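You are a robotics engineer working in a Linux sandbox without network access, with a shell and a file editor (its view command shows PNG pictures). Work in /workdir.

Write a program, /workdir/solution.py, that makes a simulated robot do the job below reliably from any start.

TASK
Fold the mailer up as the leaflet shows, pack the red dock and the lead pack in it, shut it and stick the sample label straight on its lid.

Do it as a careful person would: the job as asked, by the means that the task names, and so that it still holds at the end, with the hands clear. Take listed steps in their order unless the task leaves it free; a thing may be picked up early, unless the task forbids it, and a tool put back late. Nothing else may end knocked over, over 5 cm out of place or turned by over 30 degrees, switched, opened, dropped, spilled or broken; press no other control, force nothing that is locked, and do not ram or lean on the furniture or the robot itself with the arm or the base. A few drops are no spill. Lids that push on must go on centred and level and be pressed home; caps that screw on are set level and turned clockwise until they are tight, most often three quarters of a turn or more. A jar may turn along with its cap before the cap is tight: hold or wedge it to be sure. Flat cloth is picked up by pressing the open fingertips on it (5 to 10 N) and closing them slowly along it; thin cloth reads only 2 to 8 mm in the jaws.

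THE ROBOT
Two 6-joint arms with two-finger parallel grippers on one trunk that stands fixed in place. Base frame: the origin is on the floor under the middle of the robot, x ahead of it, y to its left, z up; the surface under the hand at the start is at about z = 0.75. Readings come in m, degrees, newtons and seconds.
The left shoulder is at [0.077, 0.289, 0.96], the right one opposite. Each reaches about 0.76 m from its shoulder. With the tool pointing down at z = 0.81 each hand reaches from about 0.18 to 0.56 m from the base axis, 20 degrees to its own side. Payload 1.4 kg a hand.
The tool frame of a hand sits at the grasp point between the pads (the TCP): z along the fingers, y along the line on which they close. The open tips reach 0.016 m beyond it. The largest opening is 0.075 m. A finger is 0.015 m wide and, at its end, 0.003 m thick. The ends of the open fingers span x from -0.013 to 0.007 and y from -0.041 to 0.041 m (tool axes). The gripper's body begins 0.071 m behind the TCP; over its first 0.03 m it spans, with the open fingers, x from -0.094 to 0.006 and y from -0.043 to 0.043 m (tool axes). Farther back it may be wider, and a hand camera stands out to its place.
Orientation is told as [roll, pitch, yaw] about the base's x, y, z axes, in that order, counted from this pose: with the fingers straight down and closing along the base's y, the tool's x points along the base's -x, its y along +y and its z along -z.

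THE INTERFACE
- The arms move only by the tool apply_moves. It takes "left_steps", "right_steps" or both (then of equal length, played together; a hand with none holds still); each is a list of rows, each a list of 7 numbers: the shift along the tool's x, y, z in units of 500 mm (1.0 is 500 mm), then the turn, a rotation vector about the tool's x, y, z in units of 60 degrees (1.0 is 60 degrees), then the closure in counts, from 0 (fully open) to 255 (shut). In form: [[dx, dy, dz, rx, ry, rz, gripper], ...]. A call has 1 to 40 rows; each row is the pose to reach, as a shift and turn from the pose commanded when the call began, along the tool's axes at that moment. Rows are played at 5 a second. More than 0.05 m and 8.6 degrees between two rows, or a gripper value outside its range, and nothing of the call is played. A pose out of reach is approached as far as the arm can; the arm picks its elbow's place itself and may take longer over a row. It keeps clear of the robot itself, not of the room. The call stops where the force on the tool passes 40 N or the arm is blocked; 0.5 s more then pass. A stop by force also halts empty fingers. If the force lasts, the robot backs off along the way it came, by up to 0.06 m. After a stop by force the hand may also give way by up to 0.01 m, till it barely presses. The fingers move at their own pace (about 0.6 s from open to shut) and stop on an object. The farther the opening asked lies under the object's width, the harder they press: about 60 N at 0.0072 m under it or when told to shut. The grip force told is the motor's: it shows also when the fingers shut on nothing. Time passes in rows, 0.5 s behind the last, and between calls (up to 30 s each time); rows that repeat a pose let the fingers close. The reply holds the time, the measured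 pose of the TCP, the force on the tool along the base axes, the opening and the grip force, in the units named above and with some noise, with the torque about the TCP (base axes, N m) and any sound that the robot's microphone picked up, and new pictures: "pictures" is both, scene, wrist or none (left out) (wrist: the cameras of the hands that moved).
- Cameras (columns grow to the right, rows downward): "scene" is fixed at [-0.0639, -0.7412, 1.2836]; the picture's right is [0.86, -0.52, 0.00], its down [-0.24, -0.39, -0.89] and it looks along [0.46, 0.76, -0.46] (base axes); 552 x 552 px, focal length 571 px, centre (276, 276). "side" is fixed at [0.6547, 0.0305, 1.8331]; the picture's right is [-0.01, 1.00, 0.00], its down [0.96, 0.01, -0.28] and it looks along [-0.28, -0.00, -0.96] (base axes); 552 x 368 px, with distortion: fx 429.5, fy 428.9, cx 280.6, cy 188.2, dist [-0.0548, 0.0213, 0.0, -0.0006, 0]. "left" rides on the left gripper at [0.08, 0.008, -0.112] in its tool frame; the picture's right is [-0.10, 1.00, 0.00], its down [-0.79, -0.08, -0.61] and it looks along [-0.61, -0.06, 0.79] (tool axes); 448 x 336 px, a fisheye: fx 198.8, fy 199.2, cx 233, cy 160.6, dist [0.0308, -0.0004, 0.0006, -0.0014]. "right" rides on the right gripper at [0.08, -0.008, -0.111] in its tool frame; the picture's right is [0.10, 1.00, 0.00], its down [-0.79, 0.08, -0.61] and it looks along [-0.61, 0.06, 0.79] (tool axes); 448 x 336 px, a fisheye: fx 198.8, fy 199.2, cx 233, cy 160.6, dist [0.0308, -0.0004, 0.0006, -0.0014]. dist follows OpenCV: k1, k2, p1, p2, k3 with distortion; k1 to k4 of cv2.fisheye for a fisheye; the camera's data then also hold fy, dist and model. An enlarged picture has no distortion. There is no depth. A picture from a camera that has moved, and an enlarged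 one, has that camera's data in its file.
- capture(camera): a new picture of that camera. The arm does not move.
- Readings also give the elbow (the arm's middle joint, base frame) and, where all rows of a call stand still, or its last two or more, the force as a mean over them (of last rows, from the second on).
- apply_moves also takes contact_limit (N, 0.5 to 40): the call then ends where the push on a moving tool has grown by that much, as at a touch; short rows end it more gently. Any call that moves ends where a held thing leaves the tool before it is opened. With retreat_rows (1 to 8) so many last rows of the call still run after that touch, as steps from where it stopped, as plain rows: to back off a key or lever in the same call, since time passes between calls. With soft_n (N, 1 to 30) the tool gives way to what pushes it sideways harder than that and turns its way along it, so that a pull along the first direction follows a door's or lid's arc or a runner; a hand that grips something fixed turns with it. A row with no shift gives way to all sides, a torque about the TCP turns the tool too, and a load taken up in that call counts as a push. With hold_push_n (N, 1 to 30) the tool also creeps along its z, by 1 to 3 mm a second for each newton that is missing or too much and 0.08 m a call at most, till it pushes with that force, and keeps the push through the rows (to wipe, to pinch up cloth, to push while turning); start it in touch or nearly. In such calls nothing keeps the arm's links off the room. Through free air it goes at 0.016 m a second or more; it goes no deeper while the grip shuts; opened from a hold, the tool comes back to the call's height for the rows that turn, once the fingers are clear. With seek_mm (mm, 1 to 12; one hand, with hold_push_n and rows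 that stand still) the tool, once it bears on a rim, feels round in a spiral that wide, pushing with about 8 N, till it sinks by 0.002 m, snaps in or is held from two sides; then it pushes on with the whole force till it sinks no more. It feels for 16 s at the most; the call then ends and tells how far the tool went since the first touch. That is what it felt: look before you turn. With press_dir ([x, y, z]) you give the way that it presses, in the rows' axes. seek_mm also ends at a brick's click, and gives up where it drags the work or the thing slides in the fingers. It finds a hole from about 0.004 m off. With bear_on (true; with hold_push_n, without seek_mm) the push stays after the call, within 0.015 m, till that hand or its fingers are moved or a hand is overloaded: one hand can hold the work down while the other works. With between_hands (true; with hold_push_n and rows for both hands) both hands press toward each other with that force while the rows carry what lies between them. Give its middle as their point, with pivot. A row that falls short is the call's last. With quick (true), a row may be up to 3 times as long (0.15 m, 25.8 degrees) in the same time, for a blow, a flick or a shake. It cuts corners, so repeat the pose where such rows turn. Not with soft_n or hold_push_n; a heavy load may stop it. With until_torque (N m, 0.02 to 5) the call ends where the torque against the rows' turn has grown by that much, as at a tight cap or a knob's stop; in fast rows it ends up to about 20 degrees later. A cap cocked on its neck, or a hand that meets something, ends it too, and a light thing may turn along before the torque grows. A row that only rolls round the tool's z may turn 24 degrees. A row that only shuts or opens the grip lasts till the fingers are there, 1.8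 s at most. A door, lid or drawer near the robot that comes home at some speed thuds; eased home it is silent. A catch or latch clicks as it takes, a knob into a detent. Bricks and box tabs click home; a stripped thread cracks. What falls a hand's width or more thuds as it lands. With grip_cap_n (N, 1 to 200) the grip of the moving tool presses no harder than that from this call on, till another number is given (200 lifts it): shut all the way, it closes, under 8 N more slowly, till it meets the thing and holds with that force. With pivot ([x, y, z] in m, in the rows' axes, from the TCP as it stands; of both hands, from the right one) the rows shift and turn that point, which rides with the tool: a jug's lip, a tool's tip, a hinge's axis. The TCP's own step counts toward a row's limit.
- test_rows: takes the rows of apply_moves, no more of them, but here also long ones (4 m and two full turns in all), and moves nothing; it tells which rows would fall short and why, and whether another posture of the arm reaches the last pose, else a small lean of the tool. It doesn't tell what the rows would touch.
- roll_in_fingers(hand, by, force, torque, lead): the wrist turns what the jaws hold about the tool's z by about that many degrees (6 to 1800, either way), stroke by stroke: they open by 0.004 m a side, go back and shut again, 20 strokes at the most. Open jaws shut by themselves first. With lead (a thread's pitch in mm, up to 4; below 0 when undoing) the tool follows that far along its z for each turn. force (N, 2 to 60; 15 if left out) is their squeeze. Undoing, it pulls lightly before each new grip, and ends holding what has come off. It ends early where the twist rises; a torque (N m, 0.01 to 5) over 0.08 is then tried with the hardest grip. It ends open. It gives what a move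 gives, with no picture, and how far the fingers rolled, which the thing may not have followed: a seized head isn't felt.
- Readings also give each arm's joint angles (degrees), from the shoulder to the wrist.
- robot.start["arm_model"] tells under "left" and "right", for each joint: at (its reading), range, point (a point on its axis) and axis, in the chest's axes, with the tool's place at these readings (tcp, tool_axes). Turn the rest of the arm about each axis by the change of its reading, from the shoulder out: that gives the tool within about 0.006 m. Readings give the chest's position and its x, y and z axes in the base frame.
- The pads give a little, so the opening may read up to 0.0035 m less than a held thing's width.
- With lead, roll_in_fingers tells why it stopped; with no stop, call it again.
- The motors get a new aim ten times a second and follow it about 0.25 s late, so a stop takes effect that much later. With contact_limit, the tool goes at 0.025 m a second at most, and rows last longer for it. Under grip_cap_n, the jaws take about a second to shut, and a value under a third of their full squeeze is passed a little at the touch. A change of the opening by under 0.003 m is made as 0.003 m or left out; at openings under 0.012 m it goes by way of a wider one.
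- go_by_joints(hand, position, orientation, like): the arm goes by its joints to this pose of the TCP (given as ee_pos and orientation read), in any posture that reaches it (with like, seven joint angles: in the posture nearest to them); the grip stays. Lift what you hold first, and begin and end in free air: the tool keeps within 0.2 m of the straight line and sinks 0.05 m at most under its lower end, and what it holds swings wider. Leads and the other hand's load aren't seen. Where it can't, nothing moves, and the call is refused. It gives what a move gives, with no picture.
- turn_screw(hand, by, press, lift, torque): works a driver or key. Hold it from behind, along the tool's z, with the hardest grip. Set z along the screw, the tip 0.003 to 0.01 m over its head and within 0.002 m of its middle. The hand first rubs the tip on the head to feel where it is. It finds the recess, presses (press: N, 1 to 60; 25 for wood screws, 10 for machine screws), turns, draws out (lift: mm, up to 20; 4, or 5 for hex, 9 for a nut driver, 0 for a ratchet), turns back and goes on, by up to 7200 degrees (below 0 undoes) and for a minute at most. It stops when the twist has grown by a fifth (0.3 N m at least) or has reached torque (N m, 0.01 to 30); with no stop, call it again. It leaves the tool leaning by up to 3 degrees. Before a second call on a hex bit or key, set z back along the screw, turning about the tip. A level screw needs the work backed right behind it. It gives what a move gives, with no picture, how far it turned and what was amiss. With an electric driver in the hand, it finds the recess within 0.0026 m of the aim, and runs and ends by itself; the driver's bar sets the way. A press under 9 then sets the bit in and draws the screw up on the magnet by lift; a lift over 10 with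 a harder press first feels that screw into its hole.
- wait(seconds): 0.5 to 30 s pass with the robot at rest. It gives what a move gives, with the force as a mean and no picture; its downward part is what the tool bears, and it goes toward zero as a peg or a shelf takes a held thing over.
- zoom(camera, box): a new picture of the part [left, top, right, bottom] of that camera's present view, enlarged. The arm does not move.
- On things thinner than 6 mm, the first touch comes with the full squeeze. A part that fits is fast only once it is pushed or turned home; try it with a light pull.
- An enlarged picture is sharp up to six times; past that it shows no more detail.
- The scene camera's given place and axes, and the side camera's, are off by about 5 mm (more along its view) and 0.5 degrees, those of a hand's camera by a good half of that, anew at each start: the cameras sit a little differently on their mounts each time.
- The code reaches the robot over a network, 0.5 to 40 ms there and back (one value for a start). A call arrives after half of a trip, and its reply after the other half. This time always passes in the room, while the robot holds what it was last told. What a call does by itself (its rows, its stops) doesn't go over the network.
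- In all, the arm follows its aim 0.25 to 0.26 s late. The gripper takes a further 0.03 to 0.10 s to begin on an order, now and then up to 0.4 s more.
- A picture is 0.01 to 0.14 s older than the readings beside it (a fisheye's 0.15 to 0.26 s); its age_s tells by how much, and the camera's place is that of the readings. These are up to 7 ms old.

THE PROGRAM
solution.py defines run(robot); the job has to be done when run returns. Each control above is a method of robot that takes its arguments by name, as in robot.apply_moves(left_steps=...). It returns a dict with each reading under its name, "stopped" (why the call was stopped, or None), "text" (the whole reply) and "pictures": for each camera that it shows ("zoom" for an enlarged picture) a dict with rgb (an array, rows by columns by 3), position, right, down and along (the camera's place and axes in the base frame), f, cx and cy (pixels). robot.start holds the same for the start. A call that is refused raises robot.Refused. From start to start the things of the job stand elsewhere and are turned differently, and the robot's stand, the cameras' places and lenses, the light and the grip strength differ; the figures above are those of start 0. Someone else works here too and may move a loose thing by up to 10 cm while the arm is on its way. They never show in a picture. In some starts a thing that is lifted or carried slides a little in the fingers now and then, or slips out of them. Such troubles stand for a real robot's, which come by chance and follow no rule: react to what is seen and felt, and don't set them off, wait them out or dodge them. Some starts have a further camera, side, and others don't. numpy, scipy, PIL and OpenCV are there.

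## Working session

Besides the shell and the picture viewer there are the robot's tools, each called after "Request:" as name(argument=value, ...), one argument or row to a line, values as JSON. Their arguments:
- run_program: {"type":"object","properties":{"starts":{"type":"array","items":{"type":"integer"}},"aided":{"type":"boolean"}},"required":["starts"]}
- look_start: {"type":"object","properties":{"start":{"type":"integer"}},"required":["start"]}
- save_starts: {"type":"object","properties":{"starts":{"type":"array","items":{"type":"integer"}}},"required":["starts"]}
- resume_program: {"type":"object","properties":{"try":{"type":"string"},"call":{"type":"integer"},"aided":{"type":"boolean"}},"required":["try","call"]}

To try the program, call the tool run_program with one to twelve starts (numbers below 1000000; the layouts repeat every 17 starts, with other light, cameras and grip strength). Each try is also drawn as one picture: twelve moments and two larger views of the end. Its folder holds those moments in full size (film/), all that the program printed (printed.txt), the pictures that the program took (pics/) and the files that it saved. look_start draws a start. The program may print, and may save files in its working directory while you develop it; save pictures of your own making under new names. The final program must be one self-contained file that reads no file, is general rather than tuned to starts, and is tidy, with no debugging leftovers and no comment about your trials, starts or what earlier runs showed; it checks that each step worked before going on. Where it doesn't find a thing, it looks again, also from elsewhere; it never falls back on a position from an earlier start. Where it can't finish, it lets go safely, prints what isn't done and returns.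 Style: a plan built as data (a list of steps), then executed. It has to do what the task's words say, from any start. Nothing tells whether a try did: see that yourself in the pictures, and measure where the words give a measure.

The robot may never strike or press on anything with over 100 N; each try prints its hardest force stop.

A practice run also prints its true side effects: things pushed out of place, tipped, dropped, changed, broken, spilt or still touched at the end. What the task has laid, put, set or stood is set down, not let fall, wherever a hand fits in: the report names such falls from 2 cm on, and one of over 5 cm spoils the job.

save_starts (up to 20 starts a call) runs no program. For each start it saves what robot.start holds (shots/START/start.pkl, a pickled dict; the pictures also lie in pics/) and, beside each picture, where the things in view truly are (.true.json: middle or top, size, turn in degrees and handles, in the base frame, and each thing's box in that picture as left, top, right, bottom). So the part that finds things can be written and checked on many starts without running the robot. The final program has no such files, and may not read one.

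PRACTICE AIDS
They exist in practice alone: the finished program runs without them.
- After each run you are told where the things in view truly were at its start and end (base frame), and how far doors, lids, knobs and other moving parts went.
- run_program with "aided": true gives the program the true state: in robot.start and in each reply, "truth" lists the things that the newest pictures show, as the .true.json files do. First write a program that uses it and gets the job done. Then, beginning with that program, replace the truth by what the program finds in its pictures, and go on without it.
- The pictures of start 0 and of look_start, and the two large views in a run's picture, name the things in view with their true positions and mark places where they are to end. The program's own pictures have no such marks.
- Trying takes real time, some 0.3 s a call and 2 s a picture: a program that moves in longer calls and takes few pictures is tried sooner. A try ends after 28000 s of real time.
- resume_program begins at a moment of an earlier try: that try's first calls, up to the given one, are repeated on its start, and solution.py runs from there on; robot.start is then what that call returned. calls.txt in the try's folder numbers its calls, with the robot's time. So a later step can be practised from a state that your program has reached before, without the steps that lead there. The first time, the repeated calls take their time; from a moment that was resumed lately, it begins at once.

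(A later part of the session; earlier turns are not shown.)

```bash
cd /workdir && cat src/g_zsurvey.py && cat src/e_room.py
```

```text
# ---------------------------------------------------------------- the other things
# Each has a frame on the bench, with x along its long side.
def tier(length, width, z):
    return np.array([[x * length / 2, y * width / 2, z] for x in (-1, 1) for y in (-1, 1)]) / 1000


def reds(view):
    return [view.smooth[..., 0] > level * view.smooth[..., 1:].max(-1) + 5 for level in (1.25, 1.55, 1.9)]


def whites(view):
    low, high = view.smooth.min(-1), view.smooth.max(-1)
    return [(low > level) & (low > 0.72 * high) for level in (70, 100, 130, 160, 195)]


def sheets(view):
    """What is white, with and without narrow strips, such as the feeder's shiny bar."""
    masks, width = whites(view), 2 * round(0.0045 * view.f[0] / max(view.T[2, 3] - TABLE_Z - 0.06, 0.08)) + 1
    for mask in map(np.uint8, masks[:]):
        cv2.drawContours(mask, cv2.findContours(mask, cv2.RETR_EXTERNAL, cv2.CHAIN_APPROX_NONE)[0], -1, 1, cv2.FILLED)
        disc = cv2.getStructuringElement(cv2.MORPH_ELLIPSE, (width, width))
        masks.append(mask & cv2.dilate(cv2.morphologyEx(mask, cv2.MORPH_OPEN, disc), np.ones((3, 3)), iterations=width // 12) > 0)
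    return masks


def tint(view, T, xs, ys, z):
    return view.colours(view.project(apply(T, [mm(x, y, z) for x in xs for y in ys]))).mean(0) + 1


def too_brown(view, T):
    """Card in warm light comes near the dock's hue, but not near its depth."""
    red, green, _ = tint(view, T, (-15, 0, 15), (-8, 8), 35)
    return 1.0 if red < 1.7 * green else -0.001


def lacks_stripe(view, T):
    """The pack's top is white but for a deep blue end."""
    _, green, blue = tint(view, T, (-32, -18), (-9, 0, 9), 23) / tint(view, T, (-8, 20), (-12, 12), 23)
    return 0.005 * max(1.55 - blue / green, 0)


def off_feeder(view, T):
    """The label lies on a dark feeder, and the end with the bar code stands out, toward the worker."""
    bars, gap_in_text, feeder = (tint(view, T, xs, range(-16, 17, 2), 75).sum() for xs in ((-23, -20, -17), (17, 20, 23), (52, 60, 68)))
    return 0.001 * (bars > gap_in_text) + (feeder > 0.5 * gap_in_text or T[:2, 0] @ T[:2, 3] < 0)


def featureless(*_):
    return 0.0018


# The corners of each thing, and the looks that it may have: how far it has rolled over, an outline in some colours, and what speaks against it.
SHAPES = {'tray': np.r_[tier(196, 106, 0), tier(196, 106, 12)], 'pack': np.r_[tier(70, 36, 3), tier(70, 36, 23)],
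          'dock': np.r_[tier(60, 40, 9), tier(55, 30, 43)[:2], tier(55, 29, 52)[2:]], 'label': tier(80, 60, 75)}
LOOKS = {'dock': [(roll, SHAPES['dock'], reds, too_brown) for roll in (0, 98, -98)], 'label': [(0, SHAPES['label'], sheets, off_feeder)],
         'pack': [(0, tier(49, 36, 23) + mm(10.5, 0, 0), whites, lacks_stripe), (0, tier(70, 36, 22), whites, featureless),
                  (90, SHAPES['pack'][1::2], whites, featureless)]}
TRAY_MASK = np.pad(np.ones((39, 21)), ((10, 10), (19, 19)))
IN_REACH = [(x, y, 0) for y in (-0.42, -0.25, -0.08, 0.08, 0.25, 0.42) for x in (0.32, 0.48)]
BESIDE = [(0.16, -0.52, -70), (0.16, 0.52, 70)]


def outlines(clue, masks):
    found = []
    for mask in masks(clue.view):
        mask = cv2.morphologyEx(np.uint8(mask & (clue.maps[..., 2] > 0)), cv2.MORPH_CLOSE, np.ones((3, 3)))
        found += cv2.findContours(cv2.morphologyEx(mask, cv2.MORPH_OPEN, np.ones((3, 3))), cv2.RETR_EXTERNAL, cv2.CHAIN_APPROX_NONE)[0]
    return [outline[:, 0] for outline in found if len(outline) > 40]


def fit_outline(view, outline, corners):
    """The place of a convex thing that would show that outline, and the misfit (m)."""
    eye, rays = view.T[:3, 3], view.rays(outline[::len(outline) // 80 + 1]) @ view.T[:3, :3].T
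    middle = view.on_plane(outline.mean(0), TABLE_Z + corners[:, 2].mean())
    if not (-0.1 < middle[0] < 0.85 and abs(middle[1]) < 0.8) or rays[:, 2].max() > -0.15:
        return None, 1.0
    across, distance = pointing(middle - eye, view.T[:3, 0]), norm(middle - eye)

    def flat(rays):
        rays = rays @ across
        return distance * rays[:, :2] / rays[:, 2:]

    def placed(x):
        return flat_pose(*x) @ shift(-corners.mean(0) * [1, 1, 0])

    def hull(x):
        return ConvexHull(flat(apply(placed(x), corners) - eye))

    def misfit(x):
        sides = hull(x).equations
        return (seen @ sides[:, :2].T + sides[:, 2]).max(1) + 0.5 * distance / view.f[0]
    seen = flat(rays)
    if not 0.6 < cv2.contourArea(np.float32(1000 * seen)) / 1e6 / hull([*middle[:2], 45]).volume < 1.6:
        return None, 1.0
    firsts = sorted(([*middle[:2], yaw] for yaw in range(-180, 180, 24)), key=lambda x: np.minimum(abs(misfit(x)), 0.008).mean())
    fit = min((least_squares(misfit, x, x_scale=[1, 1, 1500], loss='cauchy', f_scale=0.001, max_nfev=12) for x in firsts[:3]), key=lambda fit: fit.cost)
    return placed(fit.x), np.minimum(abs(fit.fun), 0.005).mean()


def rolled(name, roll):
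    """How a thing lies that has rolled so far about its long side."""
    _, y, z = turned(rot(EX, roll), SHAPES[name]).T
    return pose(rot(EX, roll), [0, -y.mean(), bool(roll) * (0.002 - z.min())])


def level(name, T):
    """The level frame under the middle of a thing, and its length, width and height as it lies."""
    corners = apply(T, SHAPES[name])
    under = flat_pose(*corners.mean(0)[:2], yaw_of(T))
    return under, abs(apply(inv(under), corners)).max(0) * [2, 2, 1]


def find_thing(room, clues, name):
    """Where the pictures show a thing best, or None. Only what has fallen may have rolled over."""
    found = [(0.0038, None)]
    for roll, corners, masks, doubt in LOOKS[name]:
        corners = apply(rolled(name, roll), corners)
        for c in clues if name in room.fallen or not roll else []:
            for outline in outlines(c, masks):
                T, misfit = fit_outline(c.view, outline, corners)
                if T is not None:
                    found += [(misfit + norm(T[:3, 3] - c.view.T[:3, 3]) / c.view.f[0] + doubt(c.view, place), place @ rolled(name, roll))
                              for place in (T, T @ turn_about(corners.mean(0), EZ, 180))]
    log('   find', name, round(min(f[0] for f in found) * 1e3, 1))  # DEV
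    return min(found, key=lambda f: f[0])[1]


def note_thing(room, name, T):
    """The arms keep off the room beside the robot that lies farther out than the feeder: it is not looked at."""
    room.places[name], (under, (length, width, height)) = T, level(name, T)
    room.things[name] = block(under, length + 0.004, width + 0.004, -0.05, height + 0.003)
    if name == 'label':
        room.places['feeder'], room.things['feeder'] = T, block(T @ shift(mm(43, 0, 0)), 0.118, 0.12, -0.05, 0.075)
        room.keep_off['unseen'] = block(shift([T[0, 3] - 0.65, max(T[1, 3] + 0.12, 0.375) + 0.5, 0]), 1, 1, 0, 2)


def depth_within(mask):
    return BENCH_CELL * (cv2.distanceTransform(np.uint8(mask), cv2.DIST_L2, 3) - cv2.distanceTransform(1 - np.uint8(mask), cv2.DIST_L2, 3))


def note_leaflet(room, grid, hidden, light):
    """The leaflet is what hides most of the bench behind something light. It leans away from the mailer."""
    labels = cv2.connectedComponents(hidden)[1]
    areas = np.bincount(labels[light & (labels > 0)], minlength=1) * BENCH_CELL ** 2
    if areas.max() > 0.005:
        outline = cv2.convexHull(np.float32(grid[labels == areas.argmax(), :2]))
        corners = (cv2.approxPolyDP(outline, slack, True)[:, 0] for slack in np.arange(0.002, 0.1, 0.002))
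        planes = slab(next(few for few in corners if len(few) <= 8), 0, TABLE_Z + 0.26)
        planes += np.outer(0.58 * planes[:, :2] @ max(planes[:8], key=room.M[:, 3].dot)[:2], [0, 0, 1, -TABLE_Z])
        room.keep_off['leaflet'] = planes / norm(planes[:, :3])[:, None]


def map_bench(room, clues):
    """How far each spot of the bench lies from its edge and from all that stands on it, the same with the air before it, and where it is best to work."""
    grid = BENCH_CORNER + BENCH_CELL * np.stack(np.meshgrid(np.arange(120), np.arange(200), [0], indexing='ij'), -1)[:, :, 0]
    _, bench, clear, *_ = np.stack([c.at(c.view.project(grid)) for c in clues], 1)
    under = slab_distances(PANEL_SLABS @ inv(all_poses(room.M, room.folds)), grid).min(0) < 0.012
    free = cv2.morphologyEx(np.uint8((bench * clear).any(0) | under), cv2.MORPH_OPEN, np.ones((3, 3)))
    labels = cv2.connectedComponents(free)[1]
    free, within = labels == np.median(labels[under]), np.zeros_like(free)
    cv2.fillConvexPoly(within, cv2.convexHull(np.argwhere(free.T)), 1)
    room.bench = depth_within(cv2.morphologyEx(within & (free | ~clear.any(0)), cv2.MORPH_CLOSE, np.ones((5, 5))))
    before = np.max([room.free_bench(share * grid) for share in np.linspace(0.3, 1, 15)], 0) < 0.012
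    room.open = depth_within((room.bench > 0) | before)
    room.middle = min(grid[depth_within(within) > 0.08, :2], key=lambda spot: norm(spot - [0.375, 0]))
    light = (clear * [c.view.colours(c.view.project(grid)).min(-1) for c in clues]).max(0)
    note_leaflet(room, grid, within & (room.bench < -0.01), light > 1.5 * np.median(light[free]))


def overview(rig, swing=0):
    """Pictures of the whole bench from both raised hands and from the fixed cameras."""
    for arm in rig.arms.values():
        with contextlib.suppress(Trouble):
            rig.travel(arm, home_pose(arm) @ pose(rot(EZ, swing * arm.s), np.zeros(3)), None if arm.load else OPEN)
            rig.calm(arm)
    views = [rig.hand_view(arm) for arm in rig.arms.values()]
    for camera, known in rig.fixed.items():
        views.append(rig.view(camera))
        views[-1].T = known.T
    return [clues_of(rig, view) for view in views]


def survey(rig):
    if rig.room.M is None:
        return
    room, clues = rig.room, overview(rig, 25) + overview(rig, -15)
    tray, score = find_flat([c.view for c in clues], TRAY_MASK, 0.008, is_green, lambda rgb: is_card(rgb) | is_bench(rgb))
    if score > 0.35:
        note_thing(room, 'tray', tray)
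    for name in LOOKS:
        if name not in room.packed and (T := find_thing(room, clues, name)) is not None:
            note_thing(room, name, T)
    if room.bench is None:
        map_bench(room, clues)


def close_up(rig, arm, point, radius=0.07):
    """A hand's picture, whole and enlarged round a point."""
    rig.calm(arm)
    whole = rig.hand_view(arm)
    clues = [clues_of(rig, view) for view in (whole, rig.hand_view(arm, box_round(whole, point, radius)))]
    dump(rig, 'close', clues, truth=rig.reply.get('truth'))  # DEV
    return clues


def look_down(rig, T, height, radius=0.065):
    """Close pictures from above of what stands at T and is so high."""
    arm = nearest_arm(rig, T)
    arm = rig.other(arm) if arm.load else arm
    if not rig.other(arm).load and (above := rig.free_pose(arm, T @ pose(DOWN, mm(20, 0, 190)))) is not None:
        with contextlib.suppress(Trouble):
            rig.clear_way(rig.other(arm), arm.bodies(above, OPEN, NO_PUSH))
            rig.travel(arm, above)
    return close_up(rig, arm, apply(T, height * EZ), radius)


def located(rig, name):
    """Where a thing is. If that is not known, the hands look round anew, then closely at the tray and all over the bench."""
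    room = rig.room
    if name not in room.places:
        survey(rig)
    spots = [(*room.places['tray'][:2, 3], 0)] if name in LOADS and 'tray' in room.places else []
    for spot in (flat_pose(*place) for place in spots + IN_REACH[::1 if name in LOADS else -1] + BESIDE):
        if name not in room.places and room.free_bench(spot[None, :3, 3])[0] > -0.1:
            if (T := find_thing(room, look_down(rig, spot, 0.02, 0.11), name)) is not None:
                note_thing(room, name, T)
    if name not in room.places:
        raise Trouble('the %s is not to be seen' % name)
    return room.places[name]


def forget(room, name):
    room.places.pop(name, None)
    room.things.pop(name, None)


def found_again(room, clues, name, expected):
    """A thing's exact place in close pictures, if it lies about as it was expected."""
    if (T := find_thing(room, clues, name)) is None:
        forget(room, name)
        raise Trouble('the %s is gone' % name)
    rolled_over = abs(T[2, 2] - room.places[name][2, 2]) > 0.5
    note_thing(room, name, turn_about(level(name, T)[0][:3, 3], EZ, 180 * (T[:3, 0] @ expected[:3, 0] < 0)) @ T)
    T = level(name, room.places[name])[0]
    log('   close', ((inv(expected) @ T)[:2, 3] * 1e3).round(1), yaw_of(inv(expected) @ T).round(1))  # DEV
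    if rolled_over or max(np.divide(gap(T, expected), (0.02, 20))) > 1:
        raise Trouble('the %s is not where it was' % name)
    return T


def nearest_arm(rig, T):
    return min(rig.arms.values(), key=lambda arm: norm(T[:3, 3] - CHAIN[arm.hand][0][0]))
# ---------------------------------------------------------------- room for the arms
def slab(outline, low, high):
    """The bounding planes of a convex outline that is thick from low to high."""
    corners = cv2.convexHull(np.float32(outline)[:, :2] * 1000)
    corners = cv2.approxPolyDP(corners, 1.5, True)[:, 0] / 1000
    sides = np.insert(ConvexHull(corners).equations, 2, 0, 1)
    return np.r_[np.resize(sides, (8, 4)), [[0, 0, 1, -high], [0, 0, -1, low]]]


def block(T, length, width, low, high):
    return slab(np.array([[1, 1], [1, -1], [-1, -1], [-1, 1]]) * [length / 2, width / 2], low, high) @ inv(T)


PANEL_SLABS = np.array([slab(outline, 0, CARD) for _, _, _, outline in PANELS.values()])
BODY = {'trunk': block(shift(0.055 * EX), 0.2, 0.81, 0.0, 0.925),
        **{hand + ' shoulder': block(shift([0.06, 0.3 * s, 0]), 0.11, 0.1, 0.9, 1.03) for hand, s in SIDE.items()}}
BENCH_CORNER, BENCH_CELL = np.array([0.0, -0.8, TABLE_Z]), 0.008
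WANTED = np.clip(0.15 * FROM_TIP, 0.002, 0.015)


def slab_distances(slabs, points):
    d = np.float32(slabs.swapaxes(0, 1).reshape(-1, 4)) @ np.float32(np.insert(points.reshape(-1, 3), 3, 1, 1).T)
    d = d.reshape(10, len(slabs), *points.shape[:-1])
    side, face = d[:8].max(0), d[8:].max(0)
    return np.hypot(np.maximum(side, 0), np.maximum(face, 0)) + np.minimum(np.maximum(side, face), 0)


class Room:
    """The mailer as it was last seen, and what else stands on the bench."""

    def __init__(self):
        self.M, self.folds, self.worked, self.tried, self.righted = None, {}, {}, Counter(), Counter()
        self.places, self.things, self.keep_off = {}, {}, dict(BODY)
        self.bench = self.open = self.middle = None
        self.clicked, self.packed, self.carried, self.wing_arm = set(), set(), 0, None
        self.placed, self.fallen, self.label, self.pressed = set(), set(), None, False

    def free_bench(self, points, or_air=False):
        return map_coordinates(self.open if or_air else self.bench, np.moveaxis((points - BENCH_CORNER) / BENCH_CELL, -1, 0)[:2], order=1, mode='nearest')

    def distances(self, points, folds=None, moves=None):
        """The names of all that stands about, and how far each is from the points. moves shifts the mailer, for each row of points anew."""
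        names, slabs = ['bench', *self.keep_off, *self.things], []
        d = [points[None, ..., 2] - TABLE_Z - CARD, slab_distances(np.array([*self.keep_off.values(), *self.things.values()]), points)]
        if self.M is not None:
            for k, (name, T) in enumerate(panel_poses(self.M, {**self.folds, **(folds or {})}).items()):
                if T[2, 2] < 0.999 or abs(T[2, 3] - TABLE_Z) > 0.002:
                    names.append(name)
                    slabs.append(PANEL_SLABS[k] @ inv(T))
        if slabs:
            d.append(slab_distances(np.array(slabs), points if moves is None else apply(inv(moves), points)))
        return names, np.concatenate(d)

    def crowding(self, balls, folds=None, touching=(), reach=0.03, moves=None):
        """For each arm in a batch: 0 with room to spare, 1 where it touches something, more where it cuts into it.

        The last bit of the fingers may touch what is named in touching."""
        names, d = self.distances(balls[:, :-4], folds, moves)
        d = d - RADII[:-4]
        for k, name in enumerate(names):
            if name in touching:
                d[k][:, FROM_TIP[:-4] < (0.015 if name == 'bench' else reach)] = 1
        return np.maximum(1 - d.min(0) / WANTED[:-4], 0).max(1)


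class Sweep:
    """The space that an arm takes up, as a grid of distances."""
    CELL, FAR = 0.008, 0.075

    def __init__(self, balls):
        balls = np.c_[balls.reshape(-1, 3), np.resize(RADII, balls.size // 3)]
        balls = balls[np.unique(np.round(balls / [0.004, 0.004, 0.004, 0.001]), axis=0, return_index=True)[1]]
        self.corner = balls[:, :3].min(0) - 0.135
        self.grid = np.full(np.ceil((balls[:, :3].max(0) + 0.135 - self.corner) / self.CELL).astype(int), self.FAR, np.float32)
        for *centre, radius in balls:
            at, n = (centre - self.corner) / self.CELL, (radius + self.FAR) / self.CELL
            window = tuple(slice(int(c - n) + 1, int(c + n) + 1) for c in at)
            x, y, z = (np.float32((np.arange(w.start, w.stop) - c) * self.CELL) ** 2 for w, c in zip(window, at))
            np.minimum(self.grid[window], np.sqrt(x[:, None, None] + y[:, None] + z) - np.float32(radius), out=self.grid[window])

    def crowding(self, balls):
        d = map_coordinates(self.grid, np.moveaxis((balls - self.corner) / self.CELL, -1, 0), order=1, cval=self.FAR)
        return np.maximum(1 - ((d - RADII).min(-1) - 0.006) / 0.02, 0)


def near_trunk(balls):
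    """0 for a hand that is well clear of the trunk, 1 where the robot would refuse the command."""
    hand = slice(len(RADII) - sum(map(len, LINKS.values())))
    return np.maximum(1.6 - (slab_distances(BODY['trunk'][None], balls[:, hand])[0] - RADII[hand]).min(1) / 0.018, 0)


def strain(q):
    """0 for joints well inside their range, 1 at a stop."""
    return np.maximum(1 - joint_margin(q) / 12, 0)
```

```bash
cd /workdir && cat src/h_stroke.py && cat src/f_rig.py
```

```text
# ---------------------------------------------------------------- strokes
PAD, TIPS = mm(5.5, 0, 0), mm(5.5, 2.5, 0)       # half the size of a pad's end and of the shut fingertips


def key(point, axes, opening=SHUT, push=NO_PUSH, folds=None, finger=0, half=TIPS, toward=-EZ, against=None, share=0.0,
        back=0.0, moved=np.eye(4), step=0.008, ways=(), feel=(), squeeze=None):
    """One moment of a stroke: the hand, turned like axes, has its fingertips at point.

    finger (1 or -1) means the inner end of one finger instead. Of a patch of that half size, the corner is meant that
    leads toward; against is a panel's slab that the fingers must stay behind. share blends the stroke's first and
    last free turn, back draws the hand back along its fingers, and moved then carries the whole pose along.
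    step is how far a row goes on the way there; ways are the directions in which the work holds the hand back,
    and feel those in which a touch tells where the work truly is."""
    return dict(point=np.array(point, float), axes=axes, opening=opening, push=wrench(push), folds=folds or {},
                finger=finger, half=half, toward=toward, against=against, share=share, back=back, moved=moved, step=step, squeeze=squeeze,
                ways=np.reshape(ways, (-1, 3)), feel=np.reshape(feel, (-1, 3)))


def overlap(k, R, p):
    """How far the fingers reach through the panel that they push."""
    balls = np.concatenate([(FINGER + [0, k['opening'] / 2, 0, 0]) * [1, s, 1, 1] for s in (1, -1) if s * k['finger'] >= 0])
    centres = apply(pose(R, p), balls[:, :3])
    beside = np.maximum((centres @ k['against'][:8, :3].T + k['against'][:8, 3]).max(-1) - 0.003, 0)
    return np.maximum(((centres - k['point']) @ k['toward'] + balls[:, 3] - 0.001 - 3 * beside).max(-1), 0)


class Stroke:
    """A hand's way, told in the frame of the work, with some freedom in how the hand is turned.

    It comes through free air, meets the work, works and leaves: four lists of keys.
    freedom holds rotation vectors (degrees) for its beginning and its end; slide holds shifts of the whole way.
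    sure is how well the hand's own picture must show the mailer where it is expected.
    A kind of stroke that has been tried again and again gives way to other kinds."""

    def __init__(self, arm, frame, parts, freedom, touching, slide=(), reach=0.03, sure=0.12):
        self.arm, self.frame, self.keys, self.touching, self.reach = arm, frame, sum(parts, []), touching, reach
        self.meets, self.works, self.leaves, _ = np.cumsum([len(part) for part in parts])
        self.freedom = [np.radians(np.reshape(f, (-1, 3))) for f in freedom]
        self.slide = np.reshape(slide, (-1, 3))
        self.size = sum(map(len, self.freedom)) + len(self.slide)
        self.x, self.price, self.kind, self.sure = np.zeros(self.size), np.full(self.size, 0.03), None, sure
        self.openings = np.array([k['opening'] for k in self.keys])

    @property
    def pushes(self):
        return np.array([k['push'] for k in self.keys]) @ np.kron(np.eye(2), self.frame[:3, :3].T)

    def poses(self, X=None):
        if X is None:
            return self.poses(self.x[None])[:, 0]
        first, change, slide = np.split(2 * np.tanh(X / 2), np.cumsum([len(f) for f in self.freedom]), 1)
        first, poses = rv(first @ self.freedom[0]), []
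        for k in self.keys:
            R = (rv(k['share'] * change @ self.freedom[1]) @ first if k['share'] else first) @ k['axes']
            corner = k['finger'] * k['opening'] / 2 * EY + k['half'] * np.tanh(8 * k['toward'] @ R)
            p = k['point'] + slide @ self.slide - turned(R, corner)
            if k['against'] is not None:
                p = p - overlap(k, R, p)[:, None] * k['toward']
            poses.append(self.frame @ k['moved'] @ pose(R, p - k['back'] * R[..., 2]))
        return np.array(poses)

    def play(self, rig, first, last=None):
        part = slice(first, last)
        if self.keys[part]:
            steps = np.array([k['step'] for k in self.keys[part]])
            rig.move(self.arm, self.poses()[part], self.openings[part], self.pushes[part], steps, 5.0)

    def come(self, rig):
        rig.travel(self.arm, self.poses()[0], self.openings[0])
        self.arm.at_work = True
        self.play(rig, 1, self.meets)

    def sight(self, rig):
        """Corrects the way by what the hand's own camera sees of the mailer."""
        rig.calm(self.arm)
        self.frame = inv(hand_error(rig, self.arm, self.sure)) @ self.frame
        self.play(rig, self.meets - 1, self.meets)
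        rig.settle(self.arm, 0.0025, 2)

    def meet(self, rig):
        arm = self.arm
        for n in range(self.meets, self.works):
            self.play(rig, n, n + 1)
            feel = self.keys[n]['feel'] @ self.frame[:3, :3].T
            for _ in range(3 * len(feel)):
                rig.flush()
                short = np.clip(feel @ (arm.pose - arm.goal)[:3, 3], -0.005, 0.005)
                self.frame = shift(short @ feel) @ self.frame
                log('    feel', (short * 1e3).round(1))  # DEV
                if short.min() > -0.001 or len(feel) > 1:
                    break
                self.play(rig, n, n + 1)

    def begin(self, rig):
        if self.tight > 0.9:
            why(self, rig.room)  # DEV
            raise NoRoom('there is no room for the %s hand' % self.arm.hand)
        self.come(rig)
        self.sight(rig)
        self.meet(rig)

    def work(self, rig):
        """Plays key by key, pushing on harder where the hand is held back. False if the hand lost its way."""
        arm, poses, extra = self.arm, self.poses(), np.zeros(3)
        for n in range(self.works, self.leaves):
            k = self.keys[n]
            ways = k['ways'] @ self.frame[:3, :3].T
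            extra, rig.squeeze = ways @ extra @ ways, k['squeeze'] or rig.squeeze
            for _ in range(3 if n == self.leaves - 1 else 1):
                rig.move(arm, poses[n], k['opening'], self.pushes[n] + wrench(extra), k['step'], 5.0)
                rig.flush()
                miss = (arm.goal - arm.pose)[:3, 3]
                log('    ', n, '@%d' % rig.robot.n, (miss @ self.frame[:3, :3] * 1e3).round(), (ways @ extra).round(1), ang(rig, *k['folds']), [round(a) for a in k['folds'].values() if np.ndim(a) == 0], ang(rig, *WATCH), 'w', round(arm.width * 1e3), round(k['opening'] * 1e3))  # DEV
                snap(rig)  # DEV
                if norm(miss) > 0.025:
                    return False
                leads = give(arm.hand, arm.aim, ways)
                extra = np.clip(ways @ extra + 0.8 * np.linalg.solve(leads * STIFFNESS @ leads.T, ways @ miss), -5, 5) @ ways
                if norm(ways @ miss) < 0.003:
                    break
        return True

    def leave(self, rig):
        if self.arm.at_work:
            self.play(rig, self.leaves)
        self.arm.at_work = False

    def bodies(self):
        return self.arm.bodies(self.poses(), self.openings, self.pushes)

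    def tightness(self, X, room, others=None, weight=1.0, moves=None):
        """How tight the way is at each key: 0 with room to spare, 1 at a touch or a joint's stop."""
        arm, tight = self.arm, []
        for n, (k, T, push) in enumerate(zip(self.keys, self.poses(X), self.pushes)):
            q = ik(arm.hand, T if moves is None else moves @ T)
            balls, led = arm_balls(arm.hand, q, k['opening']), q - arm.offset + give(arm.hand, q, push)
            touching = self.touching if self.meets <= n < len(self.keys) - 1 else ()
            leading = arm_balls(arm.hand, led, k['opening'])
            parts = [room.crowding(balls, k['folds'], touching, self.reach, moves), strain(q - arm.offset), strain(led), near_trunk(leading)]
            if k['against'] is None:
                parts.append(1 - T[:, :3, 2] @ (self.frame @ k['moved'])[:3, :3] @ k['toward'] / 0.15)
            if others is not None:
                parts += [weight * others.crowding(balls), weight * others.crowding(leading)]
            tight.append(np.max(parts, 0))
        return np.array(tight)

    def choose(self, room, others=None, weight=1.0, spread=1.0):
        """Picks the free turns that leave the most room; others is the other arm's sweep."""
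        def cost(X):
            tight = self.tightness(X, room, others, weight) ** 2
            return tight.max(0) + 0.3 * tight.mean(0) + X ** 2 @ self.price
        self.cost, self.x = search(cost, self.size, self.x, count=40, rounds=5, spread=spread)
        self.cost += np.clip(0.25 * (room.tried[self.kind] - 1), 0, 0.5) + 0.01 * room.tried[self.kind]
        self.tight = self.tightness(self.x[None], room, others).max()
        return self


def best_of(strokes, room, others=None):
    return min((s.choose(room, others) for s in strokes), key=lambda s: s.cost)


def plan_pair(room, strokes, holds):
    """The best stroke of one hand together with a hold of the other."""
    pairs, strokes = [], sorted((s.choose(room) for s in strokes), key=lambda s: s.cost)
    for attempt in range(4):
        for stroke in map(copy.copy, strokes):
            if pairs and stroke.cost > pairs[0][0] - 0.05:
                break
            hold = holds(stroke)
            if attempt % 2:
                stroke.choose(room, Sweep(hold.choose(room).bodies()), 0.2)
            for weight in (0.3, 1.0):
                hold.choose(room, Sweep(stroke.bodies()), weight, 0.8)
                stroke.choose(room, Sweep(hold.bodies()), weight, 0.7)
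                if hold.tight < 0.3:
                    break
            hold.tight = hold.tightness(hold.x[None], room, Sweep(stroke.bodies())).max()
            pairs = sorted(pairs + [(stroke.cost + hold.cost, stroke, hold)], key=lambda pair: pair[0])
        _, stroke, hold = pairs[0]
        if not 0.5 + 0.1 * attempt < max(stroke.tight, hold.tight) < 2.5 - 0.5 * attempt:
            break
    log('   plan', stroke.arm.hand, attempt, round(stroke.tight, 2), stroke.x.round(1), round(hold.tight, 2), hold.x.round(1))  # DEV
    return stroke, hold


# ---------------------------------------------------------------- motion
NO_PUSH, FULL_SQUEEZE = np.zeros(3), 200
LEANS = rot(unit(RANDOM.standard_normal((1500, 3))), np.linspace(0, 45, 1500))


class Arm:
    """One arm: its readings, its command, and how its true pose differs from what is read."""

    def __init__(self, hand, reading):
        self.hand, self.s = hand, SIDE[hand]
        self.offset, self.lean, self.mount = np.zeros(6), np.zeros(6), np.eye(4)
        self.opening, self.sent_opening, self.at_work = OPEN, OPEN, False
        self.load, self.load_line = None, None      # what it carries, and points along its middle in the hand's frame
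        self.update(reading)
        self.relax()

    def update(self, reading):
        h = self.hand
        self.told = pose(tool_axes(*reading[h + '_orientation']), reading[h + '_ee_pos']) @ TIP
        self.q = ik(h, self.told)
        self.width = reading[h + '_gripper_width']
        self.force = np.array(reading[h + '_contact_force'], float)

    def relax(self):
        """The command has become the measured pose."""
        self.command, self.aim, self.push, self.queue = self.q.copy(), self.q.copy(), NO_PUSH, np.zeros((0, 7))

    def error(self, q, lean=0.0):
        return self.offset + SAG * gravity_load(self.hand, q) - BACKLASH * lean

    def true_pose(self, q, lean=0.0):
        return fk(self.hand, q + self.error(q, lean))

    @property
    def pose(self):
        return self.true_pose(self.q, self.lean)

    @property
    def goal(self):
        return self.true_pose(self.aim)

    def solve(self, T):
        """Joint readings at which the hand truly is at T."""
        q = ik(self.hand, T)
        return q - self.error(q)

    def within_reach(self, T, margin=8):
        """T, leaned about the fingertips no more than the arm needs, or None."""
        leaned = pose(LEANS @ T[:3, :3], T[:3, 3])
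        fine = joint_margin(self.solve(leaned)) > margin
        return leaned[fine.argmax()] if fine.any() else None

    def bodies(self, T=None, opening=None, push=None):
        """The arm's balls where it truly is and where its command lies."""
        T, opening, push = (self.goal, self.opening, self.push) if T is None else (T, opening, push)
        q = self.solve(T)
        return arm_balls(self.hand, np.stack([ik(self.hand, T), q + give(self.hand, q, push)]), opening)

    def commands(self, q, openings, pushes):
        """The joint command for each step of a way: led by friction and by the push."""
        leans, last = [], self.aim if self.push.any() or len(self.queue) else self.q
        for step in q:
            self.lean = np.clip(self.lean + (step - last) / np.radians(0.2), -1, 1)
            leans.append(self.lean)
            last = step
        self.aim, self.push, self.opening = q[-1], pushes[-1], openings[-1]
        return np.c_[q + (0.85 * FRICTION + BACKLASH) * np.array(leans) + give(self.hand, q, pushes), openings]

    def queued(self, count=0):
        """The last command sent and those that wait, the last one repeated till so many wait."""
        rows = np.r_[[[*self.command, self.sent_opening]], self.queue]
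        return rows[np.minimum(np.arange(max(count + 1, len(rows))), len(rows) - 1)]

    def rows(self, count):
        """Takes so many commands off the queue, as rows."""
        commands, self.queue = self.queued(count)[1:count + 1], self.queue[count:]
        D = TIP @ inv(fk(self.hand, self.command)) @ fk(self.hand, commands[:, :6]) @ inv(TIP)
        self.command, self.sent_opening = commands[-1, :6], commands[-1, 6]
        closure = np.clip(255 * (1 - commands[:, 6] / OPEN), 0, 255)
        return np.c_[D[:, :3, 3] / 0.5, np.degrees(log_rot(D[:, :3, :3])) / 60, closure].tolist()


def resample(values, counts):
    """Each stretch between two rows of values cut into so many steps."""
    return np.concatenate([np.linspace(a, b, n + 1)[1:] for a, b, n in zip(values, values[1:], counts)])


def steps_for(poses, step, turn):
    distance, angle = gap(poses[:-1], poses[1:])
    return np.ceil(np.maximum(np.maximum(distance / step, angle / turn), 1e-6)).astype(int)


class Rig:
    """Both arms, the cameras and the room."""

    def __init__(self, robot):
        self.robot, self.reply, self.room, self.clicks, self.squeeze = robot, robot.start, Room(), 0, FULL_SQUEEZE
        self.arms = {hand: Arm(hand, robot.start) for hand in SIDE}
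        self.left, self.right = self.arms.values()
        self.fixed, self.votes = {}, Counter()

    def other(self, arm):
        return self.right if arm is self.left else self.left

    def call(self, name, **arguments):
        try:
            reply = getattr(self.robot, name)(**arguments)
        except self.robot.Refused as refusal:
            if name == 'apply_moves':
                self.relax()
            raise Trouble('a call was refused: %s' % refusal) from None
        if 'left_ee_pos' in reply:
            for line in reply['text'].split('\n'):  # DEV
                if line and not line.startswith(('t:', 'left_', 'right_', 'chest', 'left joints', 'right joints', 'stops so')):  # DEV
                    log('   !', self.robot.n, line[:170])  # DEV
            self.reply = reply
            self.clicks += len(re.findall('heard:.*click', reply['text']))
            for arm in self.arms.values():
                arm.update(reply)
        return reply

    def enqueue(self, arm, commands):
        """Queues joint commands in rows that are short enough, as early as the other arm's queue leaves room for them."""
        other, commands = self.other(arm), np.r_[arm.queued()[-1:], commands]
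        for step, turn in ((0.046, 8.2), (0.049, 8.5)):
            commands = np.r_[commands[:1], resample(commands, steps_for(fk(arm.hand, commands[:, :6]) @ inv(TIP), step, turn))]
        commands = commands[1:]
        start, theirs = len(arm.queue), other.queue[len(arm.queue):]
        if len(theirs):
            mine, theirs = arm_balls(arm.hand, commands[:, :6], commands[:, 6]), arm_balls(other.hand, theirs[:, :6], theirs[:, 6])
            apart = np.array([(norm(theirs[:, :, None] - balls) - RADII[:, None] - RADII).min((1, 2)) for balls in mine])
            row, their_row = np.nonzero(apart < np.minimum(0.03, apart[:, -1:] - 0.003))
            start += min(max(their_row - row + 3, default=0), len(theirs))
        arm.queue = np.r_[arm.queued(start)[1:], commands]

    def flush(self):
        """Plays all that is queued. Card that gives way between the fingers ends a call and drops both commands, but not the move."""
        while count := min(40, max(len(arm.queue) for arm in self.arms.values())):
            queues = {arm: arm.queued() for arm in self.arms.values()}
            reply = self.call('apply_moves', **{arm.hand + '_steps': arm.rows(count) for arm in queues if len(arm.queue)}, grip_cap_n=self.squeeze)
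            if gave_way := re.search(r'row (\d+).*left the tool', reply['stopped'] or ''):
                for arm in queues:
                    arm.command, arm.queue = arm.q.copy(), arm.queue[:0]
                for arm, queue in queues.items():
                    self.enqueue(arm, queue[min(int(gave_way[1]), len(queue) - 1):])
            elif reply['stopped'] or 'out of reach' in reply['text']:
                self.relax()
                raise Trouble('a move fell short: %s' % (reply['stopped'] or 'out of reach'))

    def relax(self):
        """Sends each hand to where it is, so that its command is known again."""
        for hand, arm in self.arms.items():
            with contextlib.suppress(Trouble):
                self.call('go_by_joints', hand=hand, position=list(self.reply[hand + '_ee_pos']), orientation=list(self.reply[hand + '_orientation']))
            arm.relax()

    def wait(self, seconds):
        self.flush()
        self.call('wait', seconds=seconds)

    def move(self, arm, poses, opening=None, push=NO_PUSH, step=0.028, turn=5.0):
        """Queues straight lines through the poses, leaning a little at the end of its reach."""
        poses = np.r_[[arm.goal], np.reshape(poses, (-1, 4, 4))]
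        for k in np.nonzero(joint_margin(arm.solve(poses)) < 1.5)[0]:
            if k and (leaned := arm.within_reach(poses[k], 2.5)) is not None and gap(leaned, poses[k])[1] < 8:
                poses[k] = leaned
        extras = np.zeros((len(poses), 7))
        extras[0], extras[1:, 0], extras[1:, 1:] = [arm.opening, *wrench(arm.push)], arm.opening if opening is None else opening, wrench(push)
        change, swing = np.diff(extras, axis=0), np.degrees(abs(np.diff(arm.solve(poses), axis=0))).max(1)
        counts = np.ceil(np.max([steps_for(poses, step, turn), norm(change[:, 1:4] / [2.5, 2.5, 5.5]), abs(change[:, 0]) / 0.014, swing / 6], 0)).astype(int)
        q = arm.solve(np.concatenate([blend(A, B, np.arange(1, n + 1) / n) for A, B, n in zip(poses, poses[1:], counts)]))
        if joint_margin(q).min() < 1:
            raise Trouble('the %s hand cannot reach %s' % (arm.hand, np.round(poses[-1, :3, 3], 2)))
        extras = resample(extras, counts)
        self.enqueue(arm, arm.commands(q, extras[:, 0], extras[:, 1:]))

    def travel(self, arm, T, opening=None, touching=()):
        """Queues a curve through free air to T that keeps the arm and its load clear, and the load no lower than at its ends."""
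        opening = arm.opening if opening is None else opening
        first, last, others = arm.aim, arm.solve(T), Sweep(self.other(arm).bodies())
        if joint_margin(last) < 1:
            raise Trouble('the %s hand cannot reach %s' % (arm.hand, np.round(T[:3, 3], 2)))
        scale = np.radians([12, 12, 15, 15, 15, 20])

        def curve(X, t):
            t = t[:, None]
            return first + (last - first) * t + 3 * t * (1 - t) * scale * ((1 - t) * X[:, None, :6] + t * X[:, None, 6:])

        def opening_at(t):
            return arm.opening + (opening - arm.opening) * np.clip(3 * t - 1, 0, 1)

        def tightness(X):
            t = (1 - np.cos(np.linspace(0, np.pi, 22))) / 2
            q = curve(X, t)
            balls = arm_balls(arm.hand, q + arm.error((first + last) / 2), opening_at(t))
            balls = balls.reshape(-1, *balls.shape[2:])
            tight = np.max([self.room.crowding(balls, touching=touching), others.crowding(balls), near_trunk(balls)], 0).reshape(len(X), -1)
            tips = balls[:, 0].reshape(len(X), -1, 3)
            away = np.minimum(norm(tips - tips[:, :1]), norm(tips - tips[:, -1:]))
            loose = self.room.crowding(balls - np.clip(0.3 * away, 0, 0.02).reshape(-1, 1, 1) * EZ, touching=touching).reshape(len(X), -1)
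            parts = [tight, 0.6 * np.minimum(loose, 1.5), strain(q)]
            if arm.load:
                parts.append((tips[:, [0, -1], 2].min(1, keepdims=True) - tips[..., 2]) / 0.018)
            if arm.load and arm.load_line is not None:
                line = apply(arm.true_pose(q.reshape(-1, 6)), arm.load_line[None])
                parts.append(0.9 * np.tanh((0.05 - self.room.distances(line)[1].min((0, 2))) / 0.02).reshape(len(X), -1))
            return np.max(parts, 0)

        def cost(X):
            tight = tightness(X)
            return (tight ** 2).max(1) + (tight ** 2).mean(1) + 0.01 * (X ** 2).sum(1)
        x = np.zeros(12)
        straight = tightness(x[None])[0]
        if straight.max() > max(0.3, straight[0], straight[-1]) + 0.05:
            x = search(cost, 12, count=24, rounds=6)[1]
            if tightness(x[None]).max() > max(0.92, straight[0] + 0.1):
                raise Trouble('no way for the %s hand to %s' % (arm.hand, np.round(T[:3, 3], 2)))
        t = np.linspace(0, 1, 41)
        distance, angle = gap(*(lambda P: (P[:-1], P[1:]))(fk(arm.hand, curve(x[None], t)[0])))
        length = np.r_[0, np.cumsum(np.maximum(distance / 0.038, angle / 7.0) + 1e-6)]
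        n = int(np.ceil(length[-1])) + 1
        even = np.arange(1, n + 1) / n
        t = np.interp(length[-1] * (even - 0.1 * np.sin(2 * np.pi * even) / np.pi), length, t)
        self.enqueue(arm, arm.commands(curve(x[None], t)[0], opening_at(t), np.zeros((n, 3))))

    def free_pose(self, arm, T, others=None):
        """The pose nearest to T in which the arm has room, or None."""
        T = arm.within_reach(T)
        if T is None:
            return None
        others = others or Sweep(self.other(arm).bodies())

        def poses(X):
            return shift(0.02 * X[..., :3]) @ T @ pose(rv(0.2 * X[..., 3:]), np.zeros(3))

        def tightness(X):
            q = ik(arm.hand, poses(X))
            balls = arm_balls(arm.hand, q, OPEN)
            return np.max([strain(q - arm.offset), self.room.crowding(balls), others.crowding(balls), near_trunk(balls)], 0)
        if tightness(np.zeros((1, 6))) < 0.4:
            return T
        x = search(lambda X: 30 * tightness(X) ** 2 + (X ** 2).sum(1), 6, count=30, rounds=5)[1]
        return poses(x) if tightness(x[None]) < 0.6 else None

    def rise(self, arm, height=0.05):
        """Draws the hand back along its fingers and upward."""
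        T = arm.goal
        T = shift(height * unit(EZ - T[:3, 2])) @ T
        leaned = arm.within_reach(T, 3)
        self.move(arm, T if leaned is None else leaned, step=0.015)

    def clear_way(self, arm, bodies):
        """Sends the arm toward its home if it stands where the other one is to go."""
        sweep = Sweep(bodies)
        if sweep.crowding(arm.bodies()).max() > 0:
            T = self.free_pose(arm, home_pose(arm), sweep)
            self.travel(arm, home_pose(arm) if T is None else T)

    def grip(self, arm, opening, squeeze=FULL_SQUEEZE):
        """The squeeze holds till the next grip."""
        self.flush()
        self.squeeze = squeeze
        self.move(arm, [arm.goal] * 3, opening, arm.push)
        self.flush()

    def calm(self, arm):
        """Queues a rest that is long enough for a sharp picture."""
        self.move(arm, [arm.goal] * 3)

    def settle(self, arm, tolerance=0.0012, tries=3):
        """Nudges each joint until the hand is where it was sent."""
        self.flush()
        for _ in range(tries):
            if gap(arm.pose, arm.goal)[0] < tolerance:
                break
            miss = arm.aim + BACKLASH * arm.lean - arm.q
            onward = miss * arm.lean > 0
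            back = ~onward & (np.abs(miss) > np.radians([0.3, 0.15, 0.17, 0.3, 0.4, 0.6]))
            arm.lean = np.where(back, np.sign(miss), arm.lean)
            lead = arm.command + miss * (onward | back) + back * (1.5 * FRICTION + 2 * BACKLASH) * arm.lean
            self.enqueue(arm, [[*lead, arm.opening]])
            self.flush()

    def view(self, camera, box=None):
        """A new picture, whole or enlarged, in true colours."""
        if box is None:
            data = self.call('capture', camera=camera)['pictures'][camera]
        else:
            data = self.call('zoom', camera=camera, box=list(box))['pictures']['zoom']
        self.votes[camera] += cast_votes(data['rgb'])
        return View(dict(data, rgb=balanced(data['rgb'], self.votes[camera])))

    def hand_view(self, arm, box=None):
        """A picture from a hand at rest, placed by the arm's true pose."""
        self.flush()
        view = self.view(arm.hand, box)
        view.T = arm.pose @ arm.mount @ inv(arm.told) @ view.told
        return view
```

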